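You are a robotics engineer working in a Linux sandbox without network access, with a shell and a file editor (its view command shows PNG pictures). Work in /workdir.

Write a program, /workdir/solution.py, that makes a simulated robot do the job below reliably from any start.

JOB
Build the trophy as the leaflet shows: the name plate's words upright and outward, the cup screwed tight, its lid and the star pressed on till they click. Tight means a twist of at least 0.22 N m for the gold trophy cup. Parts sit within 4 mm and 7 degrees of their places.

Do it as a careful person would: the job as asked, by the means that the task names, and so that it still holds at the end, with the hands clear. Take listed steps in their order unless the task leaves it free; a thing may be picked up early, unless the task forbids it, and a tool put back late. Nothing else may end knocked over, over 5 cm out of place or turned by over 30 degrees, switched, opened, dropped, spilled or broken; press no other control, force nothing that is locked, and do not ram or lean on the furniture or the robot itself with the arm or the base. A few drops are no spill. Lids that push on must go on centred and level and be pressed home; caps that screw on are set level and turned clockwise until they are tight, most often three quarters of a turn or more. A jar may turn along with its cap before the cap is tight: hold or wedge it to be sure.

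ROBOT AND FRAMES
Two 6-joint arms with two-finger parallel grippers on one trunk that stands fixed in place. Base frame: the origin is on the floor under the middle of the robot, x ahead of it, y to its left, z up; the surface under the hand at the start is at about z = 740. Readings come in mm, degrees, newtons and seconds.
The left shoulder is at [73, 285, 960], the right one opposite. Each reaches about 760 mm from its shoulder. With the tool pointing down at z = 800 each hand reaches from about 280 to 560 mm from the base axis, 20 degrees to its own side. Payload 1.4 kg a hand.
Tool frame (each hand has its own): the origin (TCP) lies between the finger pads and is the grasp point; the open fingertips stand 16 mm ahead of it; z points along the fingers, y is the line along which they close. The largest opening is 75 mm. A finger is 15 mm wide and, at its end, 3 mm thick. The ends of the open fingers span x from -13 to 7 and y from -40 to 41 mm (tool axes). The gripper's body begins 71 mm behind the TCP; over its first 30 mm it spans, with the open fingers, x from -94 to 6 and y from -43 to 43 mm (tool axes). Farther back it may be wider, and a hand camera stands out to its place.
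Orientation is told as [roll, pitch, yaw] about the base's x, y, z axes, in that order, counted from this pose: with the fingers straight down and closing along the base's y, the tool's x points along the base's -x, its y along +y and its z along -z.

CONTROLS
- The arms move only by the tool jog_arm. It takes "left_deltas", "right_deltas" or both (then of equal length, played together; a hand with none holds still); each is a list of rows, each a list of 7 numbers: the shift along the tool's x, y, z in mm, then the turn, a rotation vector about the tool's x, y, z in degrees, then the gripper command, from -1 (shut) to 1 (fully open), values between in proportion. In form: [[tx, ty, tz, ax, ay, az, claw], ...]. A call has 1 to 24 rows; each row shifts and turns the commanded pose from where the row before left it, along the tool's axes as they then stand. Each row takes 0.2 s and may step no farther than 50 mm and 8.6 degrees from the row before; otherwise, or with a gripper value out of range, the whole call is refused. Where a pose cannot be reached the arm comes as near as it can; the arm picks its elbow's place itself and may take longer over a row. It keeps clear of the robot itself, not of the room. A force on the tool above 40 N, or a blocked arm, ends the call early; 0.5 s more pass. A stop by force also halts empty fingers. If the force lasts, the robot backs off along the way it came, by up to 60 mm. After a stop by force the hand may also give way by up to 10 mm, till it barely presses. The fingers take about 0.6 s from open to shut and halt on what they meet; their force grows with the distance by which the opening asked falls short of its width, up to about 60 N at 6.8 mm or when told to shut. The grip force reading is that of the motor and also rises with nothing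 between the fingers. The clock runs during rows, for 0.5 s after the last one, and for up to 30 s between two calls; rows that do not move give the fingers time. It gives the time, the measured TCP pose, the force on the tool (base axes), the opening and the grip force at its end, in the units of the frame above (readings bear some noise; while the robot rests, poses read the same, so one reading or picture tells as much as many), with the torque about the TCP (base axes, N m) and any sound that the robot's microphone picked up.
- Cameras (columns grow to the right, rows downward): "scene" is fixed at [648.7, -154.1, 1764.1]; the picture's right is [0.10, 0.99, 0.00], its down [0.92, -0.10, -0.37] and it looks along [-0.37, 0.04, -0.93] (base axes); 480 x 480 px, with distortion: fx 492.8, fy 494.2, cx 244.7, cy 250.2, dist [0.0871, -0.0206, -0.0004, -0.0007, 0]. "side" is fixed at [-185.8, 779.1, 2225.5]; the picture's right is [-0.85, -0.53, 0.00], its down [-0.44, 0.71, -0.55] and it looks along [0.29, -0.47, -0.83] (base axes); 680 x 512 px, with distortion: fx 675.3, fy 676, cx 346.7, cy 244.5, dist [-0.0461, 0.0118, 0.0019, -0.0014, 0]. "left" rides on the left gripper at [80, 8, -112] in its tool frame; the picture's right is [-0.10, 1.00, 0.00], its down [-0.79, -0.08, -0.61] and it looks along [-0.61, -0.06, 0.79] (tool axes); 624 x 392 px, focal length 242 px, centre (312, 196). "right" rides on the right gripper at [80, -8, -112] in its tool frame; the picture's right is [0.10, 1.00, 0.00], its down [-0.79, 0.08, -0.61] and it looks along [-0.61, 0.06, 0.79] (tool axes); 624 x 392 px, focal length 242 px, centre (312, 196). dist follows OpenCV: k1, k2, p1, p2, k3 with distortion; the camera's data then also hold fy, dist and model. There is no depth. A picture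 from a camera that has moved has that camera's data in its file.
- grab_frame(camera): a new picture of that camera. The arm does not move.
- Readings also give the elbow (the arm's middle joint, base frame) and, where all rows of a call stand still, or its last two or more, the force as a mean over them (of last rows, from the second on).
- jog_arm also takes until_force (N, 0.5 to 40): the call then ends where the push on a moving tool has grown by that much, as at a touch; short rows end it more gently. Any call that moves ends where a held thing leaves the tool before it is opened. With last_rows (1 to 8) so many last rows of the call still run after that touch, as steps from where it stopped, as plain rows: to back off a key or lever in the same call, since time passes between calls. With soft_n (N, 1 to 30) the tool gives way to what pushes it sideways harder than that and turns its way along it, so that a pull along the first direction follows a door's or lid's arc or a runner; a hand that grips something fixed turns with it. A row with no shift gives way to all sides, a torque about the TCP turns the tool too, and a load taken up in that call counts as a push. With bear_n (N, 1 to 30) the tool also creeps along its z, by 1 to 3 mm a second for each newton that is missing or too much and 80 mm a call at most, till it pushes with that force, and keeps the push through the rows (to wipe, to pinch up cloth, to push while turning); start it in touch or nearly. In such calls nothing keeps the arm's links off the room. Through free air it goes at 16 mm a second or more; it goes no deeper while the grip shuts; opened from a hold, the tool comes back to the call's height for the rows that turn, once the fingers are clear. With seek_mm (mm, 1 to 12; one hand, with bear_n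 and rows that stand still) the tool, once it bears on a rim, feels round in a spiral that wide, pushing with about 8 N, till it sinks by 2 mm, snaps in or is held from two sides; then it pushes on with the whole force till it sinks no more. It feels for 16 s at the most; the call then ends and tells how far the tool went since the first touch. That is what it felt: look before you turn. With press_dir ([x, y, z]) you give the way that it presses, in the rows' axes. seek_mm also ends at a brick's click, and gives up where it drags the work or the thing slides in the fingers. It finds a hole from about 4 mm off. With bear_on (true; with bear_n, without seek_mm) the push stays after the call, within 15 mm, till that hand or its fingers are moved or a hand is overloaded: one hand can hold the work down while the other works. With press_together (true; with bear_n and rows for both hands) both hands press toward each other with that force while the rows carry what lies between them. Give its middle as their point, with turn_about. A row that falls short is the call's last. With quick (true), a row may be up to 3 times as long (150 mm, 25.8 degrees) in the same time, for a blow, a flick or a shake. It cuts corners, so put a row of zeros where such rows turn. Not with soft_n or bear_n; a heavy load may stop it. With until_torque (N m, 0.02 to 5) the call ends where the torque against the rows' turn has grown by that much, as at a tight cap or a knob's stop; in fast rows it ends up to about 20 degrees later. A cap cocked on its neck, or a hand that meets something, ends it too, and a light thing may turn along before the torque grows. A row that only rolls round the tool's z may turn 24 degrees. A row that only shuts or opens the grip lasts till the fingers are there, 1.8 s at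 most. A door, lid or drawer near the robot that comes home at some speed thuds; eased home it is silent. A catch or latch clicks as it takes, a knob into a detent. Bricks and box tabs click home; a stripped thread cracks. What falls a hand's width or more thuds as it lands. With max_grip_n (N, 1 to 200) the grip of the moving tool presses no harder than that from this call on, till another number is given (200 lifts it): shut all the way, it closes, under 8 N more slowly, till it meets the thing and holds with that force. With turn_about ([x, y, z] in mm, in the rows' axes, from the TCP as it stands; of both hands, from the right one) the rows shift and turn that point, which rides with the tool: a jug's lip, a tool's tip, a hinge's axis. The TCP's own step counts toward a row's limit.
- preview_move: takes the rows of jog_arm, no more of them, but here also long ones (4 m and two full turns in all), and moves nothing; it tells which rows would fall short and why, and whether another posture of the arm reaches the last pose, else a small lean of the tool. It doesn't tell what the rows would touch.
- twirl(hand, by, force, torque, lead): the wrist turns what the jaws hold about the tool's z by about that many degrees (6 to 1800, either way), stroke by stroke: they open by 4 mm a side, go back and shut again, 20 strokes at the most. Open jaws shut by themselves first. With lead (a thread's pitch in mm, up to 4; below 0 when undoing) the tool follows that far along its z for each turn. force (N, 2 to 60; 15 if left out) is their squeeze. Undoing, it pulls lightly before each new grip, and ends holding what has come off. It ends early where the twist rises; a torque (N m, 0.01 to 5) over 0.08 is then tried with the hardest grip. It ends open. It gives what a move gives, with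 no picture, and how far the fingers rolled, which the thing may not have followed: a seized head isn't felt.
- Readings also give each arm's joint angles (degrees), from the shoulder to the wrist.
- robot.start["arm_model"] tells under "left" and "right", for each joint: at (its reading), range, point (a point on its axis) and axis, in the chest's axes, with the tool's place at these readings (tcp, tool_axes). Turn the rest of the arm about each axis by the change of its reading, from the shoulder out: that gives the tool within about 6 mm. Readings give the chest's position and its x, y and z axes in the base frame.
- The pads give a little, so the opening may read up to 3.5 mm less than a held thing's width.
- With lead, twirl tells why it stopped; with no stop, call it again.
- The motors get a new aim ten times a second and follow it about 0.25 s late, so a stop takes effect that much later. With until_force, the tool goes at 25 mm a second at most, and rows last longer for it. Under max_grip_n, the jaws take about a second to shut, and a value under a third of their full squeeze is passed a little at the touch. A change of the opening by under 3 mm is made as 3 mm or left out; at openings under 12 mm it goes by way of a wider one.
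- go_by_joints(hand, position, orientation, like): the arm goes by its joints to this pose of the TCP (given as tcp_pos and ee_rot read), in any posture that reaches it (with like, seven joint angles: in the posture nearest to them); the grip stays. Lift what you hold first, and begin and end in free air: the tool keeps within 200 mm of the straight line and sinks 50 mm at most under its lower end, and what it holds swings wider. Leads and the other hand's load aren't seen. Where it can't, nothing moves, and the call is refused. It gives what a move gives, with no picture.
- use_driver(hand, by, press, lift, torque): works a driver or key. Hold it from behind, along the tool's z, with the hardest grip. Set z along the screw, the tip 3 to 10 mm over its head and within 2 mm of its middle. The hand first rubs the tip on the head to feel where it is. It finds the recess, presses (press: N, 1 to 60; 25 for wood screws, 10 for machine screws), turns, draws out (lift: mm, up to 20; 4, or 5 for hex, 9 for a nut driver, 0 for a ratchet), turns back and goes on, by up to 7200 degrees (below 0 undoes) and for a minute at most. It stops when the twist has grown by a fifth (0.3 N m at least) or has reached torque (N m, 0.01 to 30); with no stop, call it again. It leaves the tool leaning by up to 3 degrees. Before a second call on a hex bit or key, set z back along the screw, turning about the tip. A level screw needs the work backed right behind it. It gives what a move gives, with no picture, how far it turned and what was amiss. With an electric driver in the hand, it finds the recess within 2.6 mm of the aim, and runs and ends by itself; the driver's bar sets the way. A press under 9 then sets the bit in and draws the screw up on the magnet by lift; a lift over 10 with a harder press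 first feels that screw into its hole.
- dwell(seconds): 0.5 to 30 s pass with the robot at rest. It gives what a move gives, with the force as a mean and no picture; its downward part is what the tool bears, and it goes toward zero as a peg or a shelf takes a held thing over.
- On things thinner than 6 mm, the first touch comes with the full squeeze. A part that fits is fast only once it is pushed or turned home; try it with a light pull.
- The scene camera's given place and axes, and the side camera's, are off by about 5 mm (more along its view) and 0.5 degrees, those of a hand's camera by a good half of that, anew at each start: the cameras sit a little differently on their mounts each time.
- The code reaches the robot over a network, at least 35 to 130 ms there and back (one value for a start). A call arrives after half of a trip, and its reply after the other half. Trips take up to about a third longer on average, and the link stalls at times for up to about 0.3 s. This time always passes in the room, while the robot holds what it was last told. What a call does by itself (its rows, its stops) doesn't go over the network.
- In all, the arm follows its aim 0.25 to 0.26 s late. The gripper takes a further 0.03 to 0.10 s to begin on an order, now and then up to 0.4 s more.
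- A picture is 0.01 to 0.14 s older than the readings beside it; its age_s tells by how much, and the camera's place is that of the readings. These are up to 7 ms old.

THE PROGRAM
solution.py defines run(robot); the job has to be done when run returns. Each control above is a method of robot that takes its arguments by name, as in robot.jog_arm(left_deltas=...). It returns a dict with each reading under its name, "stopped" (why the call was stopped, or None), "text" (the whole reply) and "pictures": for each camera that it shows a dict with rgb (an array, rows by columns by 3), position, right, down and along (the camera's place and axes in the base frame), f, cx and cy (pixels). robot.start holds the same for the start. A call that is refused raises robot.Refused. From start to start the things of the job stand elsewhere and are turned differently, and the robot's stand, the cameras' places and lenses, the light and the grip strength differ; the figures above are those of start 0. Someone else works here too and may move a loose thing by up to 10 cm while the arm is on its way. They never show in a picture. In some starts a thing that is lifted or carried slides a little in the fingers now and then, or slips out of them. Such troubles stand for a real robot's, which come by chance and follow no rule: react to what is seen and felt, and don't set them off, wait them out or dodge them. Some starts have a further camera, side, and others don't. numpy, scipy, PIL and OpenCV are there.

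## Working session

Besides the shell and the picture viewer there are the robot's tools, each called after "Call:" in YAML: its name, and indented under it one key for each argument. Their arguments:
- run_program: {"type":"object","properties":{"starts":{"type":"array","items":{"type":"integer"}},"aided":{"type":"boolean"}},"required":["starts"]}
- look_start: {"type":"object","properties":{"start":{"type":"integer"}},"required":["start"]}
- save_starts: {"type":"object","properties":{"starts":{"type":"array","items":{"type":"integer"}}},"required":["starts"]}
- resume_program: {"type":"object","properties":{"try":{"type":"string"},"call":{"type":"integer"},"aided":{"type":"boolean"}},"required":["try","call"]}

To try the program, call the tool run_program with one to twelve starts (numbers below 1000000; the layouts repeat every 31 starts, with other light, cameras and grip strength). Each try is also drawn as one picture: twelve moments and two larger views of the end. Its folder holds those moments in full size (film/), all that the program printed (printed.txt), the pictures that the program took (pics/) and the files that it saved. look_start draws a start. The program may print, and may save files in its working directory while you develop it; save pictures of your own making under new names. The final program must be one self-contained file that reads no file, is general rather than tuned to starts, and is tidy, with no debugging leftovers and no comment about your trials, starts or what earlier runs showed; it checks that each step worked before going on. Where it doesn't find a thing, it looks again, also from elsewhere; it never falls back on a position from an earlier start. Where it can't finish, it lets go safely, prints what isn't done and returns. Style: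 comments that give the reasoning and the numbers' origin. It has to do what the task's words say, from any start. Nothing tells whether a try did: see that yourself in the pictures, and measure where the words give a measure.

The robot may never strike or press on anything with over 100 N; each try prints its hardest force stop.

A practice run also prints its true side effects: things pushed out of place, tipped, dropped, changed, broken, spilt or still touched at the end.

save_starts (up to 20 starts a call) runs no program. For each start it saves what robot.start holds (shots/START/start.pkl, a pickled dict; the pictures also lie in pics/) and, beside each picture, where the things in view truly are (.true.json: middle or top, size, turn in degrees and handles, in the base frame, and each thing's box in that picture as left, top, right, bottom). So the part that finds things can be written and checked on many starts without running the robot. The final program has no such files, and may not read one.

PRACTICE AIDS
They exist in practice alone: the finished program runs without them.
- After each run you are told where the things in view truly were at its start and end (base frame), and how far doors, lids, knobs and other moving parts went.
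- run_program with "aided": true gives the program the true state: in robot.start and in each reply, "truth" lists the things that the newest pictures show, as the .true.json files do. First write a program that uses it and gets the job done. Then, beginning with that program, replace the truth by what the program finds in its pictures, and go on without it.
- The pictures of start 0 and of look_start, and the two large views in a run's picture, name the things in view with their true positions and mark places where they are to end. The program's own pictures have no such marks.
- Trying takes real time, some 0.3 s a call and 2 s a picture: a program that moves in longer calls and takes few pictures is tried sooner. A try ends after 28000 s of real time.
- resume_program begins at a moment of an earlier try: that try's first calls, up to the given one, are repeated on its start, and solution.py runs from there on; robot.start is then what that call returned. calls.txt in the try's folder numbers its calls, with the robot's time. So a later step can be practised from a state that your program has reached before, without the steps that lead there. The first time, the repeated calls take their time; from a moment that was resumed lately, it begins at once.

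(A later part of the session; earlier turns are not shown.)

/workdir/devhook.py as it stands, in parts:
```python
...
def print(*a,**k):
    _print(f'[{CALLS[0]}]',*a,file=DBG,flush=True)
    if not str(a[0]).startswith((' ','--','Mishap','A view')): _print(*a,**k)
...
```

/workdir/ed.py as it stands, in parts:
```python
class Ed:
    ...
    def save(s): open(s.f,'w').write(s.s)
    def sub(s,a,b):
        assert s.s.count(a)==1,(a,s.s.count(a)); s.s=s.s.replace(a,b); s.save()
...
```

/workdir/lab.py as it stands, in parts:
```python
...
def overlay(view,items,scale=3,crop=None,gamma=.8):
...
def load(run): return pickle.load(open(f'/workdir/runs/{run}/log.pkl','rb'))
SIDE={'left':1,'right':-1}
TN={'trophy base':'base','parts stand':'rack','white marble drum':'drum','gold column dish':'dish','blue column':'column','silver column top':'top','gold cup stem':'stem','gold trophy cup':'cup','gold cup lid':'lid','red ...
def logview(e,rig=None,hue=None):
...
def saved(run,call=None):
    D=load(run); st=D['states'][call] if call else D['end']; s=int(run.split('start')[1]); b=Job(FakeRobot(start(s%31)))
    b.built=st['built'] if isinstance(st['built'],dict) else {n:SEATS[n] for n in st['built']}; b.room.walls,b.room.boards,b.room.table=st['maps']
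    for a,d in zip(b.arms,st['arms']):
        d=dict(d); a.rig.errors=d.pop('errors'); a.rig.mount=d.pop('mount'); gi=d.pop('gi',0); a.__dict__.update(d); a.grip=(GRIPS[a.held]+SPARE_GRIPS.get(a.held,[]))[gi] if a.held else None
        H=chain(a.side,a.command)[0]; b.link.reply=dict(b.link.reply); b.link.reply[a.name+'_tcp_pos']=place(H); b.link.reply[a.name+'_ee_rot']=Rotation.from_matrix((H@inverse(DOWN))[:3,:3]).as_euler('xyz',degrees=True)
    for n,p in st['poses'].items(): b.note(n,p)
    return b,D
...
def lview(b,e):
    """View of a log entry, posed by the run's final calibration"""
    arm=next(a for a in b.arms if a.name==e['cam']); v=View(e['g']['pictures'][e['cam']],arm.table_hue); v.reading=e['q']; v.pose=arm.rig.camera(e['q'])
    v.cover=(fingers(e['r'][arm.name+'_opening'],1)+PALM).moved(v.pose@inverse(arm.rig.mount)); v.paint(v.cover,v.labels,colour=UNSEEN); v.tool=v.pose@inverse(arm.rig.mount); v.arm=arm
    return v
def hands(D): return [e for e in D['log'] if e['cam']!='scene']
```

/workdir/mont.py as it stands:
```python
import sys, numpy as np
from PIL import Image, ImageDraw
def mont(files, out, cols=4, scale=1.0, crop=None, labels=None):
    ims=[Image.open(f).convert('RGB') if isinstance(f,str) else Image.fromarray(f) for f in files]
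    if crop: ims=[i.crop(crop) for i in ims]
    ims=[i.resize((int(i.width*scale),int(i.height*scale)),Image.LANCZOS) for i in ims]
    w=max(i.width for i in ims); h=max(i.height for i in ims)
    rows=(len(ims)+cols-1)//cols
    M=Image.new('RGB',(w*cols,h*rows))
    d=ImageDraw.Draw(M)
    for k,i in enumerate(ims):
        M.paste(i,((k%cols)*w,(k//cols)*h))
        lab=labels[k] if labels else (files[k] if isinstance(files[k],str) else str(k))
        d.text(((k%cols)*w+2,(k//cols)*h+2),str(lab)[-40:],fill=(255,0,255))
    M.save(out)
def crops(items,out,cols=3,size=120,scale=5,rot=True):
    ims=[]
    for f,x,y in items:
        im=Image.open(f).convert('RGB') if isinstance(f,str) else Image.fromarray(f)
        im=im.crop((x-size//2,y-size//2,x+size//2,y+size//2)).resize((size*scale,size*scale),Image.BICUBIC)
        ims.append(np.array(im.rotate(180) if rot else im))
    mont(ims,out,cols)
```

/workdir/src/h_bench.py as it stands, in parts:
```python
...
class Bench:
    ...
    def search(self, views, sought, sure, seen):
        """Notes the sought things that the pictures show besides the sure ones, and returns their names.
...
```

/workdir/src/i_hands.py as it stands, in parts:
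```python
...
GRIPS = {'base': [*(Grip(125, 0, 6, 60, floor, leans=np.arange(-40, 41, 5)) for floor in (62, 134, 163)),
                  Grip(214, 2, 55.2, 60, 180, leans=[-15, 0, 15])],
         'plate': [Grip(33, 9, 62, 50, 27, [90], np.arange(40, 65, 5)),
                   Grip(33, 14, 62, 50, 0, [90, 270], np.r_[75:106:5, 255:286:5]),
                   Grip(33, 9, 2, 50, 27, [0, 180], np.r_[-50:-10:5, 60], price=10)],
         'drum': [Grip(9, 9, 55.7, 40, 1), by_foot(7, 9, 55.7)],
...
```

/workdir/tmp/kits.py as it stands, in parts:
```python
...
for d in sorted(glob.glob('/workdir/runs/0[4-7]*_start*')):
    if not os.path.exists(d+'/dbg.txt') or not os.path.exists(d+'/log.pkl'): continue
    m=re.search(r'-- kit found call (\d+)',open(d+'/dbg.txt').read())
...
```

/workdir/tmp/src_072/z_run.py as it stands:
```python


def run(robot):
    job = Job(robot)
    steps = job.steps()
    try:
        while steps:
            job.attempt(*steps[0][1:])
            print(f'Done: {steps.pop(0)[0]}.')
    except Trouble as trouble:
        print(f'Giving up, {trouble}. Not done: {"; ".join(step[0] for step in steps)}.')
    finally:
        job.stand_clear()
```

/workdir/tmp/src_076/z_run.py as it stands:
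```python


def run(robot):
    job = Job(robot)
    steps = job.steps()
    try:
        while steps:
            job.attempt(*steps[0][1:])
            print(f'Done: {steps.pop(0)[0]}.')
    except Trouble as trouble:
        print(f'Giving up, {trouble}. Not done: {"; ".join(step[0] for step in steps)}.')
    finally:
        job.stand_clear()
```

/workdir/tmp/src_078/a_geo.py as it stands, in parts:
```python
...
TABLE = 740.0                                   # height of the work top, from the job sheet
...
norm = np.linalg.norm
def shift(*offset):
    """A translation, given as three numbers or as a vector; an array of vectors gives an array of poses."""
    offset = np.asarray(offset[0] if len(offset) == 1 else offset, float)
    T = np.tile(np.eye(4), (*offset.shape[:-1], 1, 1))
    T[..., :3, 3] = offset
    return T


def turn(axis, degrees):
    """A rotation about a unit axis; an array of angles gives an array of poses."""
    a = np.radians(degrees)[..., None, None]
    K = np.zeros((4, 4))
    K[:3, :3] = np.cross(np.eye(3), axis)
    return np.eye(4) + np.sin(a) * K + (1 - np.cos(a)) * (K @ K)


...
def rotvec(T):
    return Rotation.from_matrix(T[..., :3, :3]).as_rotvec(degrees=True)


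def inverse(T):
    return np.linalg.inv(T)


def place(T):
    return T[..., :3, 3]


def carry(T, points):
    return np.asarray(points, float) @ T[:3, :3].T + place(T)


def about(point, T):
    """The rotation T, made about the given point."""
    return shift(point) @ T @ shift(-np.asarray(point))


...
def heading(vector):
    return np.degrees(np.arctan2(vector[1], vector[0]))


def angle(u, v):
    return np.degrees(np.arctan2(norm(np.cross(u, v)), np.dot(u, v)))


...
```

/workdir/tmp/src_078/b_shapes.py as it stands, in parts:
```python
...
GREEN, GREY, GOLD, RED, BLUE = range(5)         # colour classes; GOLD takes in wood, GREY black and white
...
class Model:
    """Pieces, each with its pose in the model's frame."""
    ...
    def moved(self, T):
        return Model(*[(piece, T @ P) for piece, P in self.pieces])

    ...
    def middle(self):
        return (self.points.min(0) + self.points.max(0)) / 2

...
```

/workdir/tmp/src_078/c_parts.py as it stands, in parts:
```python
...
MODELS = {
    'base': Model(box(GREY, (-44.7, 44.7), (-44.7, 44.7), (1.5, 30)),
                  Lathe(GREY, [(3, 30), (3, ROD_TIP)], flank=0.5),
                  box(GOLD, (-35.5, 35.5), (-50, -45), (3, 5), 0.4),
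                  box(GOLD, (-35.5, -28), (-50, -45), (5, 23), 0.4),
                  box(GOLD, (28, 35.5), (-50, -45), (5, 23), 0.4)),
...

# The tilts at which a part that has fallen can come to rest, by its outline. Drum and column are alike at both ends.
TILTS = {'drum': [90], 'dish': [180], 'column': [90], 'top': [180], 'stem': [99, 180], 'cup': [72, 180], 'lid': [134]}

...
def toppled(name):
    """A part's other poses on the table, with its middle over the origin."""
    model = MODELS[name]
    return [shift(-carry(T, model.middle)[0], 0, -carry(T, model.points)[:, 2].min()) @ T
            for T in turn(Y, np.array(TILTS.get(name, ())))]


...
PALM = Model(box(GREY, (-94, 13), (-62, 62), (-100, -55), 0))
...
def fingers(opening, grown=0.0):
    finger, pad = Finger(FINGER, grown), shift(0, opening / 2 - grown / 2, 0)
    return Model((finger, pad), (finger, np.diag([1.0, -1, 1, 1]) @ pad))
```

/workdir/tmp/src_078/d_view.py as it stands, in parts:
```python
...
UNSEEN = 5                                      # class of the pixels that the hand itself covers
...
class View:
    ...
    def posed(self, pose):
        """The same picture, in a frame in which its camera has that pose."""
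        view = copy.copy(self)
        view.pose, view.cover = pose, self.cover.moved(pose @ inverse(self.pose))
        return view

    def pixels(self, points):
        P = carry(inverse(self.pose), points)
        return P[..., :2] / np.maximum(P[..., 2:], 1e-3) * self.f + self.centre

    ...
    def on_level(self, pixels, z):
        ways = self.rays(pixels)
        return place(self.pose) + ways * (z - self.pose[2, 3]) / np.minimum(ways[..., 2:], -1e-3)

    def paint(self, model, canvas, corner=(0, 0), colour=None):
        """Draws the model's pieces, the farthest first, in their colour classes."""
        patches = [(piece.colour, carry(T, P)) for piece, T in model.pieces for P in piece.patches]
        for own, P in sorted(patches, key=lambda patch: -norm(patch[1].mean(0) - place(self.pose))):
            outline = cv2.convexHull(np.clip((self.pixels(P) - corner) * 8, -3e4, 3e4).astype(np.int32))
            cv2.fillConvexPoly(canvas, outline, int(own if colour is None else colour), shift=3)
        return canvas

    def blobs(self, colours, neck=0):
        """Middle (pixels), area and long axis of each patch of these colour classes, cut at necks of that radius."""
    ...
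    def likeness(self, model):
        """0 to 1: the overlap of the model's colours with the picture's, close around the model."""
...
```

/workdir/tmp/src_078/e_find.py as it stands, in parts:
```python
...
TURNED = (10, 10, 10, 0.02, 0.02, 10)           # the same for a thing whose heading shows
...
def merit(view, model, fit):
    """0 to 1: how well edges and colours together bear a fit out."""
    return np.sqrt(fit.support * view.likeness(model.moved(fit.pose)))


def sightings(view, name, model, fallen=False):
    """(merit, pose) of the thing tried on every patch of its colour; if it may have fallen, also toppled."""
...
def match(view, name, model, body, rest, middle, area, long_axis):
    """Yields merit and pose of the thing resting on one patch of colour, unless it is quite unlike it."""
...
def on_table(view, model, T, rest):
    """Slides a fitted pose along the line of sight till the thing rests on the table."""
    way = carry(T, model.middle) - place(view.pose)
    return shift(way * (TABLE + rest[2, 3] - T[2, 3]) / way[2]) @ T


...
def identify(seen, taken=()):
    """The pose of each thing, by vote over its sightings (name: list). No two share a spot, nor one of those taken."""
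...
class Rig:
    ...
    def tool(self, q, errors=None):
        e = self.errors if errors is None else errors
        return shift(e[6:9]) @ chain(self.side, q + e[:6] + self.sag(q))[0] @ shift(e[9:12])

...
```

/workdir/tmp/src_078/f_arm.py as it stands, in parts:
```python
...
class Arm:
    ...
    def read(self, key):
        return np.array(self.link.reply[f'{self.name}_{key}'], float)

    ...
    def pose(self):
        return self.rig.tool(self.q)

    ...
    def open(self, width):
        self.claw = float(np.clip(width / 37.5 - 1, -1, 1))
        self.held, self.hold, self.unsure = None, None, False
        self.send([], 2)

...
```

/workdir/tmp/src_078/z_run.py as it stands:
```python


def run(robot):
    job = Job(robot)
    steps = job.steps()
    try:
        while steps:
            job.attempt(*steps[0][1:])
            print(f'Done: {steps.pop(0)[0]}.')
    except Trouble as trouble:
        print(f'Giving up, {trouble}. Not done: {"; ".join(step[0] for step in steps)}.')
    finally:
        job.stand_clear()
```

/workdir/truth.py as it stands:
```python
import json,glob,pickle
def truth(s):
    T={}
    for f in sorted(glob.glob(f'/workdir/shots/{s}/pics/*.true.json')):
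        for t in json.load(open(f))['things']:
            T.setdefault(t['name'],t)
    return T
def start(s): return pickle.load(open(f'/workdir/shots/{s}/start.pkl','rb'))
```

```bash
cd /workdir; for f in runs/*/dbg.txt; do grep -h "truth" $f | grep -oE "(cup|stem|lid|top|dish|drum|column) \[[^]]*\] y-?[0-9]+ t[0-9]+" | awk -v f=$f '{z=$4; sub(/\]/,"",z); t=$6; sub(/t/,"",t); if (t+0>20 && z+0<775 && z+0>700) print f, $1, "z" int(z) "/t" t}' | sort -u; done | sed 's/runs\///; s/\/dbg.txt//' | awk '{printf "%s:%s:%s  ", $1,$2,$3} END {print ""}' | fold -w 200; grep -l "cup" runs/*/printed.txt | wc -l; ls tmp/*.py | head -80 | xargs -n1 basename | tr '\n' ' '
```

```text
051_start26:column:z760/t90  054_start17:column:z760/t90  055_start9:cup:z764/t66  056_start21:column:z760/t90  056_start21:dish:z756/t157  056_start21:drum:z768/t90  056_start21:lid:z756/t134  056_st
art21:lid:z765/t105  061_start12:cup:z764/t66  071_start336:column:z760/t90  076_start10:column:z760/t90  076_start10:stem:z753/t99  076_start12:stem:z753/t99  076_start4:drum:z765/t40  076_start5:cup
:z764/t66  076_start6:cup:z764/t66  079_start2034:stem:z753/t99  080_start3110:cup:z764/t66  080_start3110:cup:z765/t67  080_start3114:cup:z760/t46  080_start3114:cup:z760/t47  080_start3114:cup:z760/
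t48  080_start3114:cup:z760/t49  080_start3114:cup:z764/t66  
56
crop.py d2016.py drysum.py e1.py e2.py e3.py e4.py fallback_053.py final_072.py final_078.py fing.py fing2.py foot.py fr.py fr2.py holdpics.py k.py kits.py kits2.py lidtest.py lidtest2.py mv.py p1.py pics.py re2034.py rel.py relp.py reltest.py s1.py s2.py s22.py s88.py seatcache.py seatstat.py seatstat2.py seatsum.py shelf.py sites.py slotpic.py t1.py t2.py t20.py t21.py t22.py t23.py t3.py t4.py t5.py t6.py t7.py taps.py v.py v1.py v2.py v3.py v4.py w1.py w10.py w11.py w12.py w13.py w14.py w15.py w16.py w17.py w18.py w19.py w2.py w20.py w21.py w22.py w3.py w30.py w31.py w32.py w33.py w34.py w4.py w5.py w6.py 
```

```bash
cd /workdir; cat tmp/re2034.py | head -30; cat > tmp/cuptilt.py <<'EOF'
import sys; sys.path.insert(0,'/workdir')
from lab import *
import re
for run in ['080_start3110','080_start3114','076_start5','076_start6','061_start12']:
    try:
        D=load(run); b,_=saved(run)
    except Exception as e: print(run,'skip',repr(e)); continue
    rows=[]
    for e in hands(D):
        t=[t for t in e['g'].get('truth',[]) if t['name']=='gold trophy cup']
        if not t: continue
        t=t[0]
        if not (760<t['centre'][2]<767 and 60<t.get('tilt',0)<70): continue
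        v=lview(b,e)
        if v.arm.held: pass
        out=[]
        for tilts in ([72],[66],[]):
            TILTS['cup']=tilts
            body=Model(MODELS['cup'].pieces[0])
            rests=toppled('cup') if tilts else [np.eye(4)]
            best=0
            for blob in [bl for neck in (0,6,12,20) for bl in v.blobs([GOLD],neck)]:
                if norm(v.on_level(blob[0],TABLE+25)[:2]-t['centre'][:2])>45: continue
                for s,T in match(v,'cup',MODELS['cup'],body,rests[0],*blob): best=max(best,s)
            out.append(best)
        rows.append(out)
    rows=np.array(rows)
    print(run,len(rows)); 
    if len(rows): print(rows.T)
EOF
export OMP_NUM_THREADS=1 OPENBLAS_NUM_THREADS=1; python - <<'EOF'
import sys; sys.path.insert(0,'/workdir')
from lab import *
D=load('080_start3110'); e=hands(D)[-1]; print(e.keys()); print([ (k,v) for k,v in e['g']['truth'][0].items()])
EOF
```

```text
from lab import *
import json
from PIL import Image
def picview(arm,path,opening=75):
    J=json.load(open(path[:-4]+'.json')); J['rgb']=np.array(Image.open(path).convert('RGB'))
    for k in ('position','right','down','along'): J[k]=np.array(J[k])
    v=View(J,arm.table_hue); q=solve_joints(arm.side,v.pose@inverse(MOUNTS[arm.side])); v.reading=q; v.pose=arm.rig.camera(q)
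    v.cover=(fingers(opening,1)+PALM).moved(v.pose@inverse(arm.rig.mount)); v.paint(v.cover,v.labels,colour=UNSEEN); return v
if __name__=='__main__':
    b,D=saved('079_start2034'); del D
    for n in ('lid','star'): b.built.pop(n)
    arm=b.arms[0]
    for k in (618,620,622,653,655,657,688,690,692,793,795,797,799,801,803,811):
        b.note('base',shift(305,141,740)@turn(Z,65)); v=picview(arm,f'runs/078_start2034/pics/{k}_left.png')
        out=io.StringIO() if 0 else None
        print(k); print('   ->',b.seated(v,'lid',SEATS['lid']))
dict_keys(['call', 'cam', 'g', 'r', 'q', 'held', 'hold', 'poses', 'built'])
[('name', 'trophy base'), ('centre', [401.0, -305.0, 824.0]), ('size', [90.0, 95.0, 169.0]), ('yaw', 95.0), ('tilt', 0), ('foot_top_z', [740.0, 909.0])]
```

```bash
cd /workdir; export OMP_NUM_THREADS=1 OPENBLAS_NUM_THREADS=1; timeout 550 python tmp/cuptilt.py
```

```text
080_start3110 22
[[0.64 0.63 0.   0.53 0.62 0.72 0.59 0.63 0.61 0.   0.66 0.63 0.53 0.47 0.54 0.56 0.   0.79 0.   0.   0.62 0.56]
 [0.84 0.58 0.   0.5  0.6  0.87 0.64 0.61 0.6  0.   0.53 0.63 0.56 0.52 0.57 0.61 0.   0.91 0.   0.   0.62 0.63]
 [0.59 0.64 0.   0.63 0.6  0.58 0.51 0.59 0.62 0.   0.61 0.67 0.59 0.6  0.64 0.62 0.   0.63 0.   0.   0.63 0.53]]
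080_start3114 9
[[0.54 0.   0.   0.79 0.8  0.79 0.7  0.64 0.46]
 [0.55 0.   0.   0.8  0.86 0.85 0.84 0.83 0.51]
 [0.58 0.   0.   0.49 0.38 0.54 0.44 0.5  0.47]]
076_start5 4
[[0.78 0.81 0.58 0.68]
 [0.83 0.87 0.77 0.82]
 [0.52 0.5  0.46 0.51]]
076_start6 32
[[0.67 0.   0.   0.   0.   0.   0.   0.   0.   0.45 0.   0.71 0.6  0.   0.48 0.   0.44 0.66 0.   0.   0.44 0.28 0.59 0.   0.   0.72 0.7  0.48 0.79 0.52 0.   0.47]
 [0.64 0.   0.   0.   0.   0.   0.   0.   0.   0.48 0.   0.91 0.82 0.   0.52 0.   0.44 0.64 0.   0.   0.58 0.21 0.51 0.   0.   0.72 0.59 0.49 0.79 0.6  0.   0.49]
 [0.63 0.   0.   0.   0.   0.   0.   0.   0.   0.51 0.   0.53 0.54 0.   0.54 0.   0.51 0.61 0.   0.   0.57 0.   0.5  0.   0.   0.55 0.5  0.52 0.44 0.45 0.   0.44]]
061_start12 7
[[0.67 0.   0.52 0.67 0.6  0.84 0.51]
 [0.84 0.   0.84 0.85 0.83 0.89 0.53]
 [0.51 0.   0.54 0.49 0.53 0.39 0.39]]
```

```bash
cd /workdir; cat > tmp/cuptilt2.py <<'EOF'
import sys; sys.path.insert(0,'/workdir')
from lab import *
TILTS['cup']=[66,180]
def match2(view, name, model, body, rest, middle, area, long_axis, folds, rough_first):
    body = body.moved(rest)
    patch = Model(body.pieces[-1])
    spot = view.on_level(middle, TABLE + patch.middle[2]) - patch.middle * Z
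    yaws = np.arange(0, 360, 12)
    guesses = [shift(spot) @ turn(Z, yaw) for yaw in yaws]
    outline = cv2.convexHull(view.pixels(carry(guesses[0], patch.points)).astype(np.float32))
    if norm(spot - place(view.pose)) > 1600 or not 0.3 < area / max(cv2.contourArea(outline), 1) < 1.8:
        return
    guess = max(guesses, key=lambda T: view.likeness(body.moved(T)))
    if view.likeness(body.moved(guess)) < 0.35:
        return
    if rough_first:
        rough = view.fit(body, guess, TURNED, 7).pose
        fits = [view.fit(model, rough @ turn(Z, 360 * k / folds) @ rest, TURNED) for k in range(folds)]
    else:
        fits = [view.fit(model, guess @ turn(Z, 360 * k / folds) @ rest, TURNED,7) for k in range(folds)]
    fit = max(fits, key=lambda fit: merit(view, model, fit))
    yield merit(view, model, fit), on_table(view, model, fit.pose, rest)
ims=[]
for run,name,tn,tr_ in [('080_start3110','cup','gold trophy cup',(60,70)),('080_start3114','cup','gold trophy cup',(60,70)),('076_start5','cup','gold trophy cup',(60,70)),('076_start6','cup','gold trophy cup',(60,70)),('061_start12','cup','gold trophy cup',(60,70)),('076_start12','stem','gold cup stem',(95,103)),('076_start10','stem','gold cup stem',(95,103))]:
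    D=load(run); b,_=saved(run)
    rows=[]; ts=np.zeros(4)
    for e in hands(D):
        t=[t for t in e['g'].get('truth',[]) if t['name']==tn]
        if not t: continue
        t=t[0]
        if not (745<t['centre'][2]<767 and tr_[0]<t.get('tilt',0)<tr_[1]): continue
        v=lview(b,e); out=[]
        body=Model(MODELS[name].pieces[0]); rest=toppled(name)[0]
        blobs=[bl for neck in (0,6,12,20) for bl in v.blobs([GOLD],neck) if norm(v.on_level(bl[0],TABLE+25)[:2]-t['centre'][:2])<45]
        if not blobs: continue
        for k,(folds,rf) in enumerate([(2,1),(8,1),(8,0),(15,0)]):
            t0=time.time(); best=(0,None)
            for blob in blobs:
                for s,T in match2(v,name,MODELS[name],body,rest,*blob,folds,rf): best=max(best,(s,T),key=lambda p:p[0])
            out.append(best[0]); ts[k]+=time.time()-t0
        if max(out)>0: rows.append(out)
    rows=np.array(rows)
    print(run,len(rows),ts); print(rows.T); del D
EOF
export OMP_NUM_THREADS=1 OPENBLAS_NUM_THREADS=1; timeout 570 python tmp/cuptilt2.py
```

```text
080_start3110 17 [ 4.84 12.62 14.69 26.5 ]
[[0.84 0.58 0.5  0.6  0.87 0.64 0.61 0.6  0.53 0.63 0.56 0.52 0.57 0.61 0.91 0.62 0.63]
 [0.84 0.58 0.73 0.6  0.87 0.64 0.61 0.61 0.74 0.63 0.56 0.54 0.62 0.62 0.91 0.62 0.63]
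 [0.83 0.63 0.8  0.87 0.88 0.86 0.62 0.64 0.86 0.86 0.9  0.52 0.56 0.86 0.9  0.84 0.63]
 [0.86 0.9  0.85 0.87 0.88 0.71 0.88 0.89 0.87 0.86 0.89 0.54 0.59 0.9  0.9  0.84 0.75]]
080_start3114 7 [ 2.31  6.    7.04 12.85]
[[0.55 0.8  0.86 0.85 0.84 0.83 0.51]
 [0.59 0.8  0.86 0.85 0.84 0.83 0.52]
 [0.87 0.8  0.86 0.85 0.84 0.83 0.86]
 [0.87 0.82 0.86 0.85 0.84 0.83 0.86]]
076_start5 4 [1.23 3.21 3.43 6.38]
[[0.83 0.87 0.77 0.82]
 [0.83 0.87 0.77 0.82]
 [0.82 0.87 0.58 0.82]
 [0.82 0.87 0.69 0.82]]
076_start6 16 [ 3.36  8.56  9.74 17.57]
[[0.64 0.48 0.91 0.82 0.52 0.44 0.64 0.58 0.21 0.51 0.72 0.59 0.49 0.79 0.6  0.49]
 [0.65 0.58 0.91 0.82 0.52 0.44 0.64 0.58 0.31 0.51 0.72 0.59 0.5  0.79 0.6  0.49]
 [0.93 0.55 0.91 0.73 0.79 0.49 0.94 0.72 0.33 0.81 0.81 0.59 0.72 0.79 0.57 0.49]
 [0.93 0.83 0.91 0.84 0.81 0.84 0.94 0.78 0.38 0.81 0.8  0.63 0.72 0.79 0.82 0.81]]
061_start12 6 [1.97 4.94 5.37 9.75]
[[0.84 0.84 0.85 0.83 0.89 0.53]
 [0.84 0.84 0.85 0.83 0.89 0.58]
 [0.84 0.84 0.71 0.63 0.89 0.57]
 [0.84 0.84 0.84 0.88 0.89 0.85]]
076_start12 5 [0.56 1.46 1.64 2.92]
[[0.89 0.9  0.87 0.88 0.9 ]
 [0.89 0.9  0.87 0.88 0.9 ]
 [0.9  0.9  0.87 0.89 0.9 ]
 [0.9  0.9  0.87 0.89 0.9 ]]
076_start10 3 [0.31 0.72 0.84 1.52]
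[[0.88 0.86 0.86]
 [0.88 0.86 0.86]
 [0.86 0.86 0.86]
 [0.86 0.86 0.86]]
```

```bash
cd /workdir; cat > tmp/holdcup.py <<'EOF'
import sys; sys.path.insert(0,'/workdir')
from lab import *
from PIL import Image
ims=[]
for run,calls in [('080_start3114',(384,387)),('080_start3110',(536,539))]:
    D=load(run); b,_=saved(run)
    H=hands(D)
    for c in calls:
        e=min((e for e in H if e['held']=='cup'),key=lambda e:abs(e['call']-c))
        v=lview(b,e); arm=v.arm; v=v.posed(arm.rig.mount)
        v.cover=(fingers(e['r'][arm.name+'_opening'],1)+PALM)
        if c==calls[0]: hold=e['hold']
        m=MODELS['cup']; pads=GRIPS['cup'][1].pads
        res=[]
        for d in (0,-6,6,-12,12):
            g=about(carry(hold,pads),turn(Y,d))@hold
            f=v.fit(m,g,(2,1.5,1.5,.2,2,.2),8,pivot=pads); res.append((d,round(f.support,2),round(rotvec(f.pose@inverse(hold))[1],1),(carry(f.pose,pads)-carry(hold,pads)).round(1)))
        print(run,e['call'],res, [ (t['tilt'],t['centre']) for t in e['g']['truth'] if t['name']=='gold trophy cup'], 'own tilt', angle((v.tool@hold)[:3,2],Z))
        ims.append(overlay(v,[(m,hold)],2,(312,230,130)))
    del D
Image.fromarray(np.hstack(ims)).resize((1400,350)).save('tmp/o.png')
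EOF
export OMP_NUM_THREADS=1 OPENBLAS_NUM_THREADS=1; timeout 570 python tmp/holdcup.py
```

```text
080_start3114 384 [(0, np.float64(0.48), np.float64(-0.8), array([-1.5, -0.3, -1.1])), (-6, np.float64(0.48), np.float64(-5.6), array([-0. ,  1. , -1.3])), (6, np.float64(0.54), np.float64(6.1), array([-3.2,  1.7, -1.5])), (-12, np.float64(0.49), np.float64(-14.5), array([ 0.5,  0.8, -1.6])), (12, np.float64(0.77), np.float64(6.0), array([ 0.7,  0.1, -8.4]))] [(66, [332.0, 100.0, 780.0])] own tilt 72.26845174532383
080_start3114 387 [(0, np.float64(0.41), np.float64(-0.2), array([ 0.6, -0.2,  0.1])), (-6, np.float64(0.38), np.float64(-4.5), array([ 0.6, -0.2,  0.2])), (6, np.float64(0.42), np.float64(8.2), array([ 0.9, -0.2, -2.7])), (-12, np.float64(0.45), np.float64(-12.2), array([ 0.3, -0.1,  0.1])), (12, np.float64(0.55), np.float64(12.7), array([-1.7, -2.3, -0.2]))] [(59, [427.0, 149.0, 910.0])] own tilt 69.69397051540237
080_start3110 536 [(0, np.float64(0.57), np.float64(-0.1), array([-0.5,  0.8,  1.8])), (-6, np.float64(0.5), np.float64(-5.5), array([0.5, 0.4, 1.4])), (6, np.float64(0.52), np.float64(4.5), array([ 0.6,  0.1, -0.7])), (-12, np.float64(0.51), np.float64(-9.6), array([ 1.9, -2.2,  2.9])), (12, np.float64(0.5), np.float64(10.2), array([ 0.7, -0.3, -2.3]))] [(67, [395.0, -427.0, 779.0])] own tilt 71.8091066546622
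080_start3110 539 [(0, np.float64(0.51), np.float64(0.2), array([0.1, 0.5, 1. ])), (-6, np.float64(0.5), np.float64(-5.0), array([0.5, 0.1, 1.4])), (6, np.float64(0.5), np.float64(4.2), array([ 0.9, -0.1, -1.1])), (-12, np.float64(0.47), np.float64(-10.2), array([ 1.9, -2.4,  3. ])), (12, np.float64(0.43), np.float64(10.7), array([ 0.8, -0.3, -1.2]))] [(50, [525.0, -146.0, 880.0])] own tilt 53.140987485921094
```

```bash
cd /workdir; cat > tmp/slid.py <<'EOF'
import glob,re,numpy as np
for f in sorted(glob.glob('runs/0[5-9]*/dbg.txt')):
    L=open(f).read().split('\n')
    for i,l in enumerate(L):
        m=re.search(r'hold (\w+) ([\d.]+) \[([^\]]*)\] \[([^\]]*)\]',l)
        if not m: continue
        d=np.array(m[3].split(),float); r=np.array(m[4].split(),float)
        if float(m[2])>.7 and np.linalg.norm(d)>4.5 and np.linalg.norm(r)<5 and m[1]!='base':
            nxt=next((x for x in L[i+1:] if 'Mishap' in x or re.search(r'-- .*(put|pressed)|  bring|  move|held out',x)),'')
            print(f[5:-8],m[1],d.round(0),'->',nxt[:90])
EOF
python tmp/slid.py | cut -c1-150
```

```text
050_start25 lid [ 2. -0.  5.] -> [631]   bring lid right 0.4 15 301
050_start26 lid [ 2. -0.  5.] -> [593] -- lid pressed on call 593 clock 1068.2 cpu 86
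065_start4 column [ 7. -1. 23.] -> [261] -- column put on call 261 clock 441.7 cpu 57
070_start4 column [ 3. -0. 17.] -> [271] -- column put on call 271 clock 462.6 cpu 63
076_start5 cup [ 3.  0. 13.] -> [378]   bring cup right 0.2 10 317
080_start3106 cup [1. 0. 5.] -> [439] -- cup put on call 439 clock 737.1 cpu 70
080_start3114 cup [ 4. -0. 12.] -> [464] Mishap: the left arm stopped: stopped in row 13 (left hand): the held thing left the
080_start3117 cup [ 1. -0.  5.] -> [339] -- cup put on call 339 clock 518.8 cpu 52
```

```bash
cd /workdir; ls *.py; cat build.py; cat x7.py | head -60; grep -l "resume\|RESUME" *.py
```

```text
build.py
cal1.py
cal2.py
cal3.py
cal4.py
dev.py
dev2.py
devhook.py
dry.py
ed.py
ex1.py
ex10.py
ex11.py
ex12.py
ex13.py
ex14.py
ex15.py
ex16.py
ex2.py
ex3.py
ex4.py
ex5.py
ex6.py
ex7.py
ex8.py
ex9.py
kin.py
kin2.py
lab.py
mont.py
seg0.py
sh.py
solution.py
summ.py
truth.py
vis0.py
x1.py
x10.py
x11.py
x12.py
x13.py
x14.py
x15.py
x16.py
x17.py
x18.py
x19.py
x2.py
x3.py
x4.py
x5.py
x6.py
x7.py
x8.py
x9.py
# build.py EXPERIMENT [RUN CALL] [NAME=VALUE ...] -> dev solution ; build.py final
import sys,glob,pickle,re
src=''.join(open(f).read() for f in sorted(glob.glob('/workdir/src/[a-y]_*.py')))
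opts=[a for a in sys.argv if '=' in a]; argv=[a for a in sys.argv if '=' not in a]
if argv[1]=='final':
    src=''.join(l for l in (src+open('/workdir/src/z_run.py').read()).splitlines(True) if not l.rstrip().endswith('#DBG'))
else:
    st=pickle.dumps(pickle.load(open(f'/workdir/runs/{argv[2]}/log.pkl','rb'))['states'][int(argv[3])]) if len(argv)>2 else None
    src+=open('/workdir/devhook.py').read()+f'RESUME={st!r}\nSTOP=RECOVER=None\n'+''.join(o+'\n' for o in opts)+open(argv[1]).read()
compile(src,'solution.py','exec'); open('/workdir/solution.py','w').write(src)
def experiment(b):
    done={'kit found':bool(RESUME),'cup screwed tight':'cup' in b.built and b.built['cup'][2,3]<161}
    try:
        if RESUME and RECOVER: b.recover(None,RECOVER>1)
        for what,*step in b.steps():
            if done.get(what) or step[0] in b.built: continue
            b.attempt(*step); mark(what)
            if what=='kit found': compare(b.poses)
            if what==STOP: return
        print('ALL DONE')
    finally:
        if not STOP: b.stand_clear(); tr(b,'base','plate','cup','lid','star')
build.py
devhook.py
solution.py
x18.py
x2.py
x3.py
x7.py
x9.py
```

```bash
cd /workdir; cp -r src tmp/src_080; python - <<'EOF'
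from ed import Ed
Ed('c_parts.py').sub("""# The tilts at which a part that has fallen can come to rest, by its outline. Drum and column are alike at both ends.
TILTS = {'drum': [90], 'dish': [180], 'column': [90], 'top': [180], 'stem': [99, 180], 'cup': [72, 180], 'lid': [134]}""",
"""# The tilts at which a part that has fallen comes to rest, as measured. Drum and column are alike at both ends.
TILTS = {'drum': [90], 'dish': [180], 'column': [90], 'top': [180], 'stem': [99, 180], 'cup': [66, 180], 'lid': [134]}""")
Ed('e_find.py').sub("""        fits = [view.fit(model, rough @ turn(Z, 360 * k / folds) @ rest, TURNED) for k in range(folds)]
""","""        fits = [view.fit(model, rough @ turn(Z, 360 * k / folds) @ rest, TURNED) for k in range(folds)]
        if name in ('cup', 'lid'):
            # Lying, these make a roundish patch from any side, so only their edges tell the heading.
            fits += [view.fit(model, other @ rest, TURNED, 7) for other in guesses[::2]]
""")
EOF
git diff --no-index --stat tmp/src_080 src | cat; cat devhook.py | head -70; cat ed.py
```

```text
import sys, pickle, time, traceback
np.set_printoptions(precision=2,suppress=True,linewidth=170)
TN={'trophy base':'base','parts stand':'stand','white marble drum':'drum','gold column dish':'dish','blue column':'column','silver column top':'top','gold cup stem':'stem','gold trophy cup':'cup','gold cup lid':'lid','red star':'star','silver name plate':'plate'}
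TT={}; LOG=[]; CALLS=[0]; B=[None]
class Spy:
    def __init__(s,robot): s.robot=robot; s.start=robot.start; s.Refused=robot.Refused; s.note(robot.start)
    def note(s,r):
        for t in r.get('truth') or []: TT[TN.get(t['name'],t['name'])]=t
    def __getattr__(s,k):
        def f(**kw):
            CALLS[0]+=1; r=getattr(s.robot,k)(**kw); s.note(r)
            if k=='grab_frame':
                b=B[0]; arm=next((a for a in b.arms if a.name==kw['camera']),None)
                LOG.append(dict(call=CALLS[0],cam=kw['camera'],g=r,r=b.link.reply,q=arm.q if arm else None,held=arm.held if arm else None,hold=arm.hold if arm else None,poses=dict(b.poses),built=dict(b.built)))
            elif k!='preview_move':
                ex=[l for l in r['text'].split('\n') if l and 'joints allow a turn' not in l and not l.startswith(('left_','right_','chest','clock','stopped: None','stops'))]
                if ex: print('   call',CALLS[0],ex)
            return r
        return f
def compare(poses):
    A=[];Bb=[];N=[]
    for k,t in TT.items():
        if k in poses:
            m=MODELS['stand' if k=='rack' else k].middle; A.append(carry(poses[k],m)[:2]); Bb.append(t['centre'][:2]); N.append((k,t))
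    if len(A)<2: return
    A=np.array(A);Bb=np.array(Bb); a,b=A-A.mean(0),Bb-Bb.mean(0); th=np.degrees(np.arctan2((a[:,0]*b[:,1]-a[:,1]*b[:,0]).sum(),(a*b).sum())); e=a@turn(Z,th)[:2,:2].T-b
    print('  frame',A.mean(0)-Bb.mean(0),round(th,2),'scale',round(100*(norm(a)/norm(b)-1),2),'missing',set(KIT)-set(poses)-{'rack'},' '.join(f"{k}:{norm(x):.1f}"+(f"/{wrap(heading(poses[k][:3,0])+th-t['yaw']):.0f}" if k in SYMMETRY else '') for (k,t),x in zip(N,e)))
def state(b):
    return dict(poses=dict(b.poses),built=dict(b.built),clicked=set(b.clicked),lost=b.lost_at,maps=(b.room.walls,b.room.boards,b.room.table),arms=[{k:v for k,v in a.__dict__.items() if k not in('link','rig','other','grip')}|dict(errors=a.rig.errors,mount=a.rig.mount,gi=(GRIPS[a.held]+SPARE_GRIPS.get(a.held,[])).index(a.grip) if a.held else None) for a in b.arms],TT=dict(TT),call=CALLS[0])
def restore(b,st):
    b.built=st['built'] if isinstance(st['built'],dict) else {n:SEATS[n] for n in st['built']}; b.room.walls,b.room.boards,b.room.table=st['maps']; TT.update(st['TT']); CALLS[0]=st['call']; b.clicked=st.get('clicked',set()); b.lost_at=st.get('lost',b.lost_at)
    for a,d in zip(b.arms,st['arms']):
        d=dict(d); a.rig.errors=d.pop('errors'); a.rig.mount=d.pop('mount'); gi=d.pop('gi',0); a.__dict__.update(d); a.grip=(GRIPS[a.held]+SPARE_GRIPS.get(a.held,[]))[gi] if a.held else None
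    for n,p in st['poses'].items(): b.note(n,p)
STATES={}
MOVES=[]
_follow=Arm.follow
def _traced(a,path,free=True,rest=1):
    q0,b0=a.q,a.bias.copy()
    try: _follow(a,path,free,rest)
    finally: MOVES.append(dict(call=CALLS[0],arm=a.name,q0=q0,path=np.array(path),free=free,bias=b0,cmd=a.command.copy(),trim=a.push.copy(),q=a.q,motors=a.motors,err=place(a.pose)-place(a.rig.tool(np.array(path[-1]))),F=a.force,held=a.held,who=traceback.extract_stack()[-2].name))
Arm.follow=_traced
_print=print; DBG=open('dbg.txt','w')
def print(*a,**k):
    _print(f'[{CALLS[0]}]',*a,file=DBG,flush=True)
    if not str(a[0]).startswith((' ','--','Mishap','A view')): _print(*a,**k)
def mark(tag): STATES[CALLS[0]]=pickle.loads(pickle.dumps(state(B[0]))); print(f'-- {tag} call {CALLS[0]} clock {B[0].link.reply["clock"]} cpu {time.process_time():.0f}')
def run(robot):
    spy=Spy(robot); b=B[0]=(Job if 'Job' in globals() else Bench)(spy)
    try:
        if RESUME: restore(b,pickle.loads(RESUME))
        experiment(b)
    except Exception: print(' '+traceback.format_exc()); print('>'.join(f.name for f in traceback.extract_tb(sys.exc_info()[2])[1:]),repr(sys.exc_info()[1]))
    finally:
        pickle.dump(dict(log=LOG,moves=MOVES,states=STATES,end=state(b)),open('log.pkl','wb'))
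def tr(b,*names):
    if not TT: return
    b.link.robot.grab_frame(camera='scene')
    print('  truth',' | '.join(f"{n} {TT[n]['centre']} y{TT[n]['yaw']:.0f} t{TT[n].get('tilt')}" for n in names if n in TT))
class Ed:
    def __init__(s,f): s.f='/workdir/src/'+f if '/' not in f else f; s.s=open(s.f).read()
    def save(s): open(s.f,'w').write(s.s)
    def sub(s,a,b):
        assert s.s.count(a)==1,(a,s.s.count(a)); s.s=s.s.replace(a,b); s.save()
    def span(s,a,b,new):
        i=s.s.index(a); j=s.s.index(b,i) if b else len(s.s); s.s=s.s[:i]+new+s.s[j:]; s.save()bash: git: command not found
```

```bash
cd /workdir; cat > tmp/fp.py <<'EOF'
import sys; sys.path.insert(0,'/workdir')
from lab import *
# standing cup and lid, sought as possibly fallen: is the standing pose still the one found?
for run in sys.argv[1:]:
    D=load(run); b,_=saved(run); H=hands(D)[:22]; T={t['name']:t for e in H for t in e['g']['truth']}; poses=D['states'][min(D['states'])]['poses']; del D
    for part in (H[:3],H[11:14],H[5:8]):
        vs=[lview(b,e) for e in part]; t0=time.time()
        for v in vs:
            for n,P in poses.items():
                if n not in('cup','lid'):
                    cov=v.paint(MODELS[n].moved(P),np.zeros_like(v.labels))>0; v.labels[cov&((v.labels==GOLD)|(n!='stand'))]=UNSEEN
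        seen={n:sum((sightings(v,n,MODELS[n],True) for v in vs),[]) for n in ('cup','lid')}
        f=identify(seen)
        print(run,round(time.time()-t0),{n:(round(angle(P[:3,2],Z)),round(norm(place(P)-place(poses[n])))) for n,P in f.items()},{n:[(round(s,2),round(angle(P[:3,2],Z))) for s,P in seen[n] if s>.5] for n in seen}.__repr__().replace('np.float64',''))
EOF
export OMP_NUM_THREADS=1 OPENBLAS_NUM_THREADS=1; (timeout 550 python tmp/fp.py 080_start3100 080_start3103 080_start3104 > tmp/fp1.txt 2>&1 &  timeout 550 python tmp/fp.py 080_start3106 080_start3108 080_start3109 > tmp/fp2.txt 2>&1; wait); cat tmp/fp1.txt tmp/fp2.txt | cut -c1-260
```

```text
080_start3100 2 {'cup': (0, 2), 'lid': (0, 1)} {'cup': [((0.86), 0), ((0.52), 66)], 'lid': [((0.89), 0), ((0.54), 134)]}
080_start3100 3 {'lid': (0, 2)} {'cup': [], 'lid': [((0.58), 134), ((0.51), 134), ((0.91), 0), ((0.67), 134)]}
080_start3100 7 {'cup': (0, 4), 'lid': (0, 3)} {'cup': [((0.85), 0), ((0.5), 66), ((0.79), 0), ((0.82), 0), ((0.52), 66)], 'lid': [((0.91), 0), ((0.55), 134), ((0.89), 0), ((0.89), 0), ((0.56), 134), ((0.55), 134), ((0.55), 0), ((0.5), 134)]}
080_start3103 2 {'cup': (0, 0)} {'cup': [((0.54), 0), ((0.79), 0)], 'lid': [((0.51), 134)]}
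080_start3103 4 {'cup': (0, 1), 'lid': (0, 244)} {'cup': [((0.82), 0), ((0.88), 0), ((0.69), 0)], 'lid': [((0.8), 0), ((0.6), 134), ((0.67), 0), ((0.58), 134), ((0.57), 134)]}
080_start3103 4 {'cup': (0, 2), 'lid': (0, 0)} {'cup': [((0.8), 0), ((0.52), 66), ((0.76), 0)], 'lid': [((0.6), 134), ((0.58), 0), ((0.55), 134), ((0.79), 0), ((0.52), 134)]}
080_start3104 5 {'cup': (0, 1), 'lid': (0, 1)} {'cup': [((0.55), 0), ((0.84), 0)], 'lid': [((0.9), 0), ((0.93), 0), ((0.76), 0)]}
080_start3104 7 {'cup': (0, 0), 'lid': (0, 1)} {'cup': [((0.93), 0), ((0.54), 0), ((0.52), 0), ((0.52), 66), ((0.93), 0), ((0.58), 0), ((0.77), 0), ((0.58), 0), ((0.52), 66)], 'lid': [((0.9), 0), ((0.66), 0), ((0.51), 0), ((0.51), 0), ((0.5), 134), ((0.92), 0)
080_start3104 4 {'cup': (0, 2), 'lid': (0, 1)} {'cup': [((0.84), 0), ((0.58), 0), ((0.84), 0), ((0.55), 0), ((0.52), 180)], 'lid': [((0.89), 0), ((0.56), 134), ((0.91), 0), ((0.91), 0), ((0.54), 134)]}
080_start3106 4 {'cup': (0, 1), 'lid': (0, 1)} {'cup': [((0.89), 0), ((0.77), 0), ((0.82), 0)], 'lid': [((0.62), 134), ((0.87), 0), ((0.59), 134), ((0.56), 134)]}
080_start3106 5 {'cup': (0, 1), 'lid': (0, 1)} {'cup': [((0.9), 0), ((0.57), 0), ((0.55), 180), ((0.52), 66), ((0.95), 0), ((0.9), 0)], 'lid': [((0.93), 0), ((0.59), 134), ((0.52), 134), ((0.59), 134), ((0.85), 0), ((0.59), 0)]}
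080_start3106 7 {'cup': (0, 0), 'lid': (0, 1)} {'cup': [((0.86), 0), ((0.52), 66), ((0.88), 0), ((0.83), 0)], 'lid': [((0.88), 0), ((0.6), 134), ((0.55), 134), ((0.59), 134), ((0.85), 0), ((0.61), 134)]}
080_start3108 1 {} {'cup': [], 'lid': []}
080_start3108 5 {'cup': (0, 2), 'lid': (0, 2)} {'cup': [((0.74), 0), ((0.67), 0), ((0.53), 66)], 'lid': [((0.86), 0), ((0.58), 134), ((0.6), 134), ((0.54), 134)]}
080_start3108 2 {} {'cup': [((0.54), 0)], 'lid': [((0.57), 134), ((0.54), 134)]}
080_start3109 2 {} {'cup': [((0.72), 0)], 'lid': [((0.55), 134)]}
080_start3109 3 {'cup': (0, 3), 'lid': (0, 3)} {'cup': [((0.87), 0), ((0.55), 66)], 'lid': [((0.61), 0), ((0.56), 134), ((0.55), 134), ((0.54), 134), ((0.9), 0)]}
080_start3109 2 {} {'cup': [((0.58), 0)], 'lid': [((0.75), 0), ((0.59), 134)]}
```

```bash
cd /workdir; ls runs/056_start21 runs/079_start2034; grep -o "lid \[[^]]*\] y-\?[0-9]* t[0-9]*" runs/079_start2034/dbg.txt runs/076*/dbg.txt | grep -v " t0" | sort -u | head; sed -e "s/^for run,name,tn,tr_ in .*/for run,name,tn,tr_ in [('056_start21','lid','gold cup lid',(125,140))]:/" tmp/cuptilt2.py > tmp/lidtilt.py; export OMP_NUM_THREADS=1 OPENBLAS_NUM_THREADS=1; timeout 300 python tmp/lidtilt.py 2>&1 | tail -8
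```

```text
runs/056_start21:
calls.txt
dbg.txt
film
film.png
log.pkl
pics
printed.txt
solution.py

runs/079_start2034:
calls.txt
dbg.txt
film
film.png
log.pkl
pics
printed.txt
solution.py
runs/076_start1/dbg.txt:lid [243.0, -130.0, 970.0] y-139 t9
056_start21 3 [0.64 1.5  1.63 2.89]
[[0.81 0.67 0.7 ]
 [0.9  0.79 0.7 ]
 [0.9  0.84 0.85]
 [0.89 0.89 0.85]]
```

```bash
cd /workdir; ls -t x*.py | head -3; cat x19.py; echo ----; cat x18.py; tail -30 runs/076_start5/solution.py | head -5; grep -c . runs/076_start5/dbg.txt
```

```text
x19.py
x18.py
x17.py
def experiment(b):
    for cam in ('scene','side','left','right'):
        try: b.link.robot.grab_frame(camera=cam)
        except Exception as e: print(e)
----
def experiment(b):
    rng=np.random.default_rng(int(abs(b.link.robot.start['left_tcp_pos'][0])*10)+SEED)
    due={str(n):int(rng.integers(*ROWS)) for n in rng.choice(PARTS,COUNT,replace=False)}; print('  due',due)
    call=b.link.call
    def tricky(control,**kw):
        if control=='jog_arm':
            key=next(k for k in kw if k.endswith('deltas')); arm=next(a for a in b.arms if key.startswith(a.name)); rows=kw[key]
            if arm.held in due and arm.other.held!=arm.held and rows[0][6]==-1:
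                due[arm.held]-=len(rows)
                if due[arm.held]<0:
                    k=min(max(len(rows)+due.pop(arm.held),0),20); c=arm.claw=min((arm.opening+14)/37.5-1,1)
                    kw[key]=rows[:k]+[r[:6]+[c] for r in rows[k:k+2]]+[[0]*6+[c]]*2
                    r=call(control,**kw); print('  DROP',arm.held,'at',place(arm.pose),'base',place(b.poses.get('base',np.eye(4))))
                    r['stopped']='dropped on purpose'; return r
        return call(control,**kw)
    b.link.call=tricky
    done={'kit found':bool(RESUME),'cup screwed tight':'cup' in b.built and b.built['cup'][2,3]<161}
    try:
        for what,*step in b.steps():
            if done.get(what) or step[0] in b.built: continue
            b.attempt(*step); mark(what)
        print('ALL DONE')
    finally:
        b.stand_clear(); tr(b,'base','plate','cup','lid','star')
RESUME=None
STOP=RECOVER=None
SEED=0
ROWS=(5,80)
COUNT=3
729
```

```bash
cd /workdir; grep "^PARTS" runs/076_start5/solution.py; python build.py x18.py SEED=1 "ROWS=(10,45)" COUNT=3 "PARTS=['cup','lid','top']"
```

```text
PARTS=list(SEATS)
```

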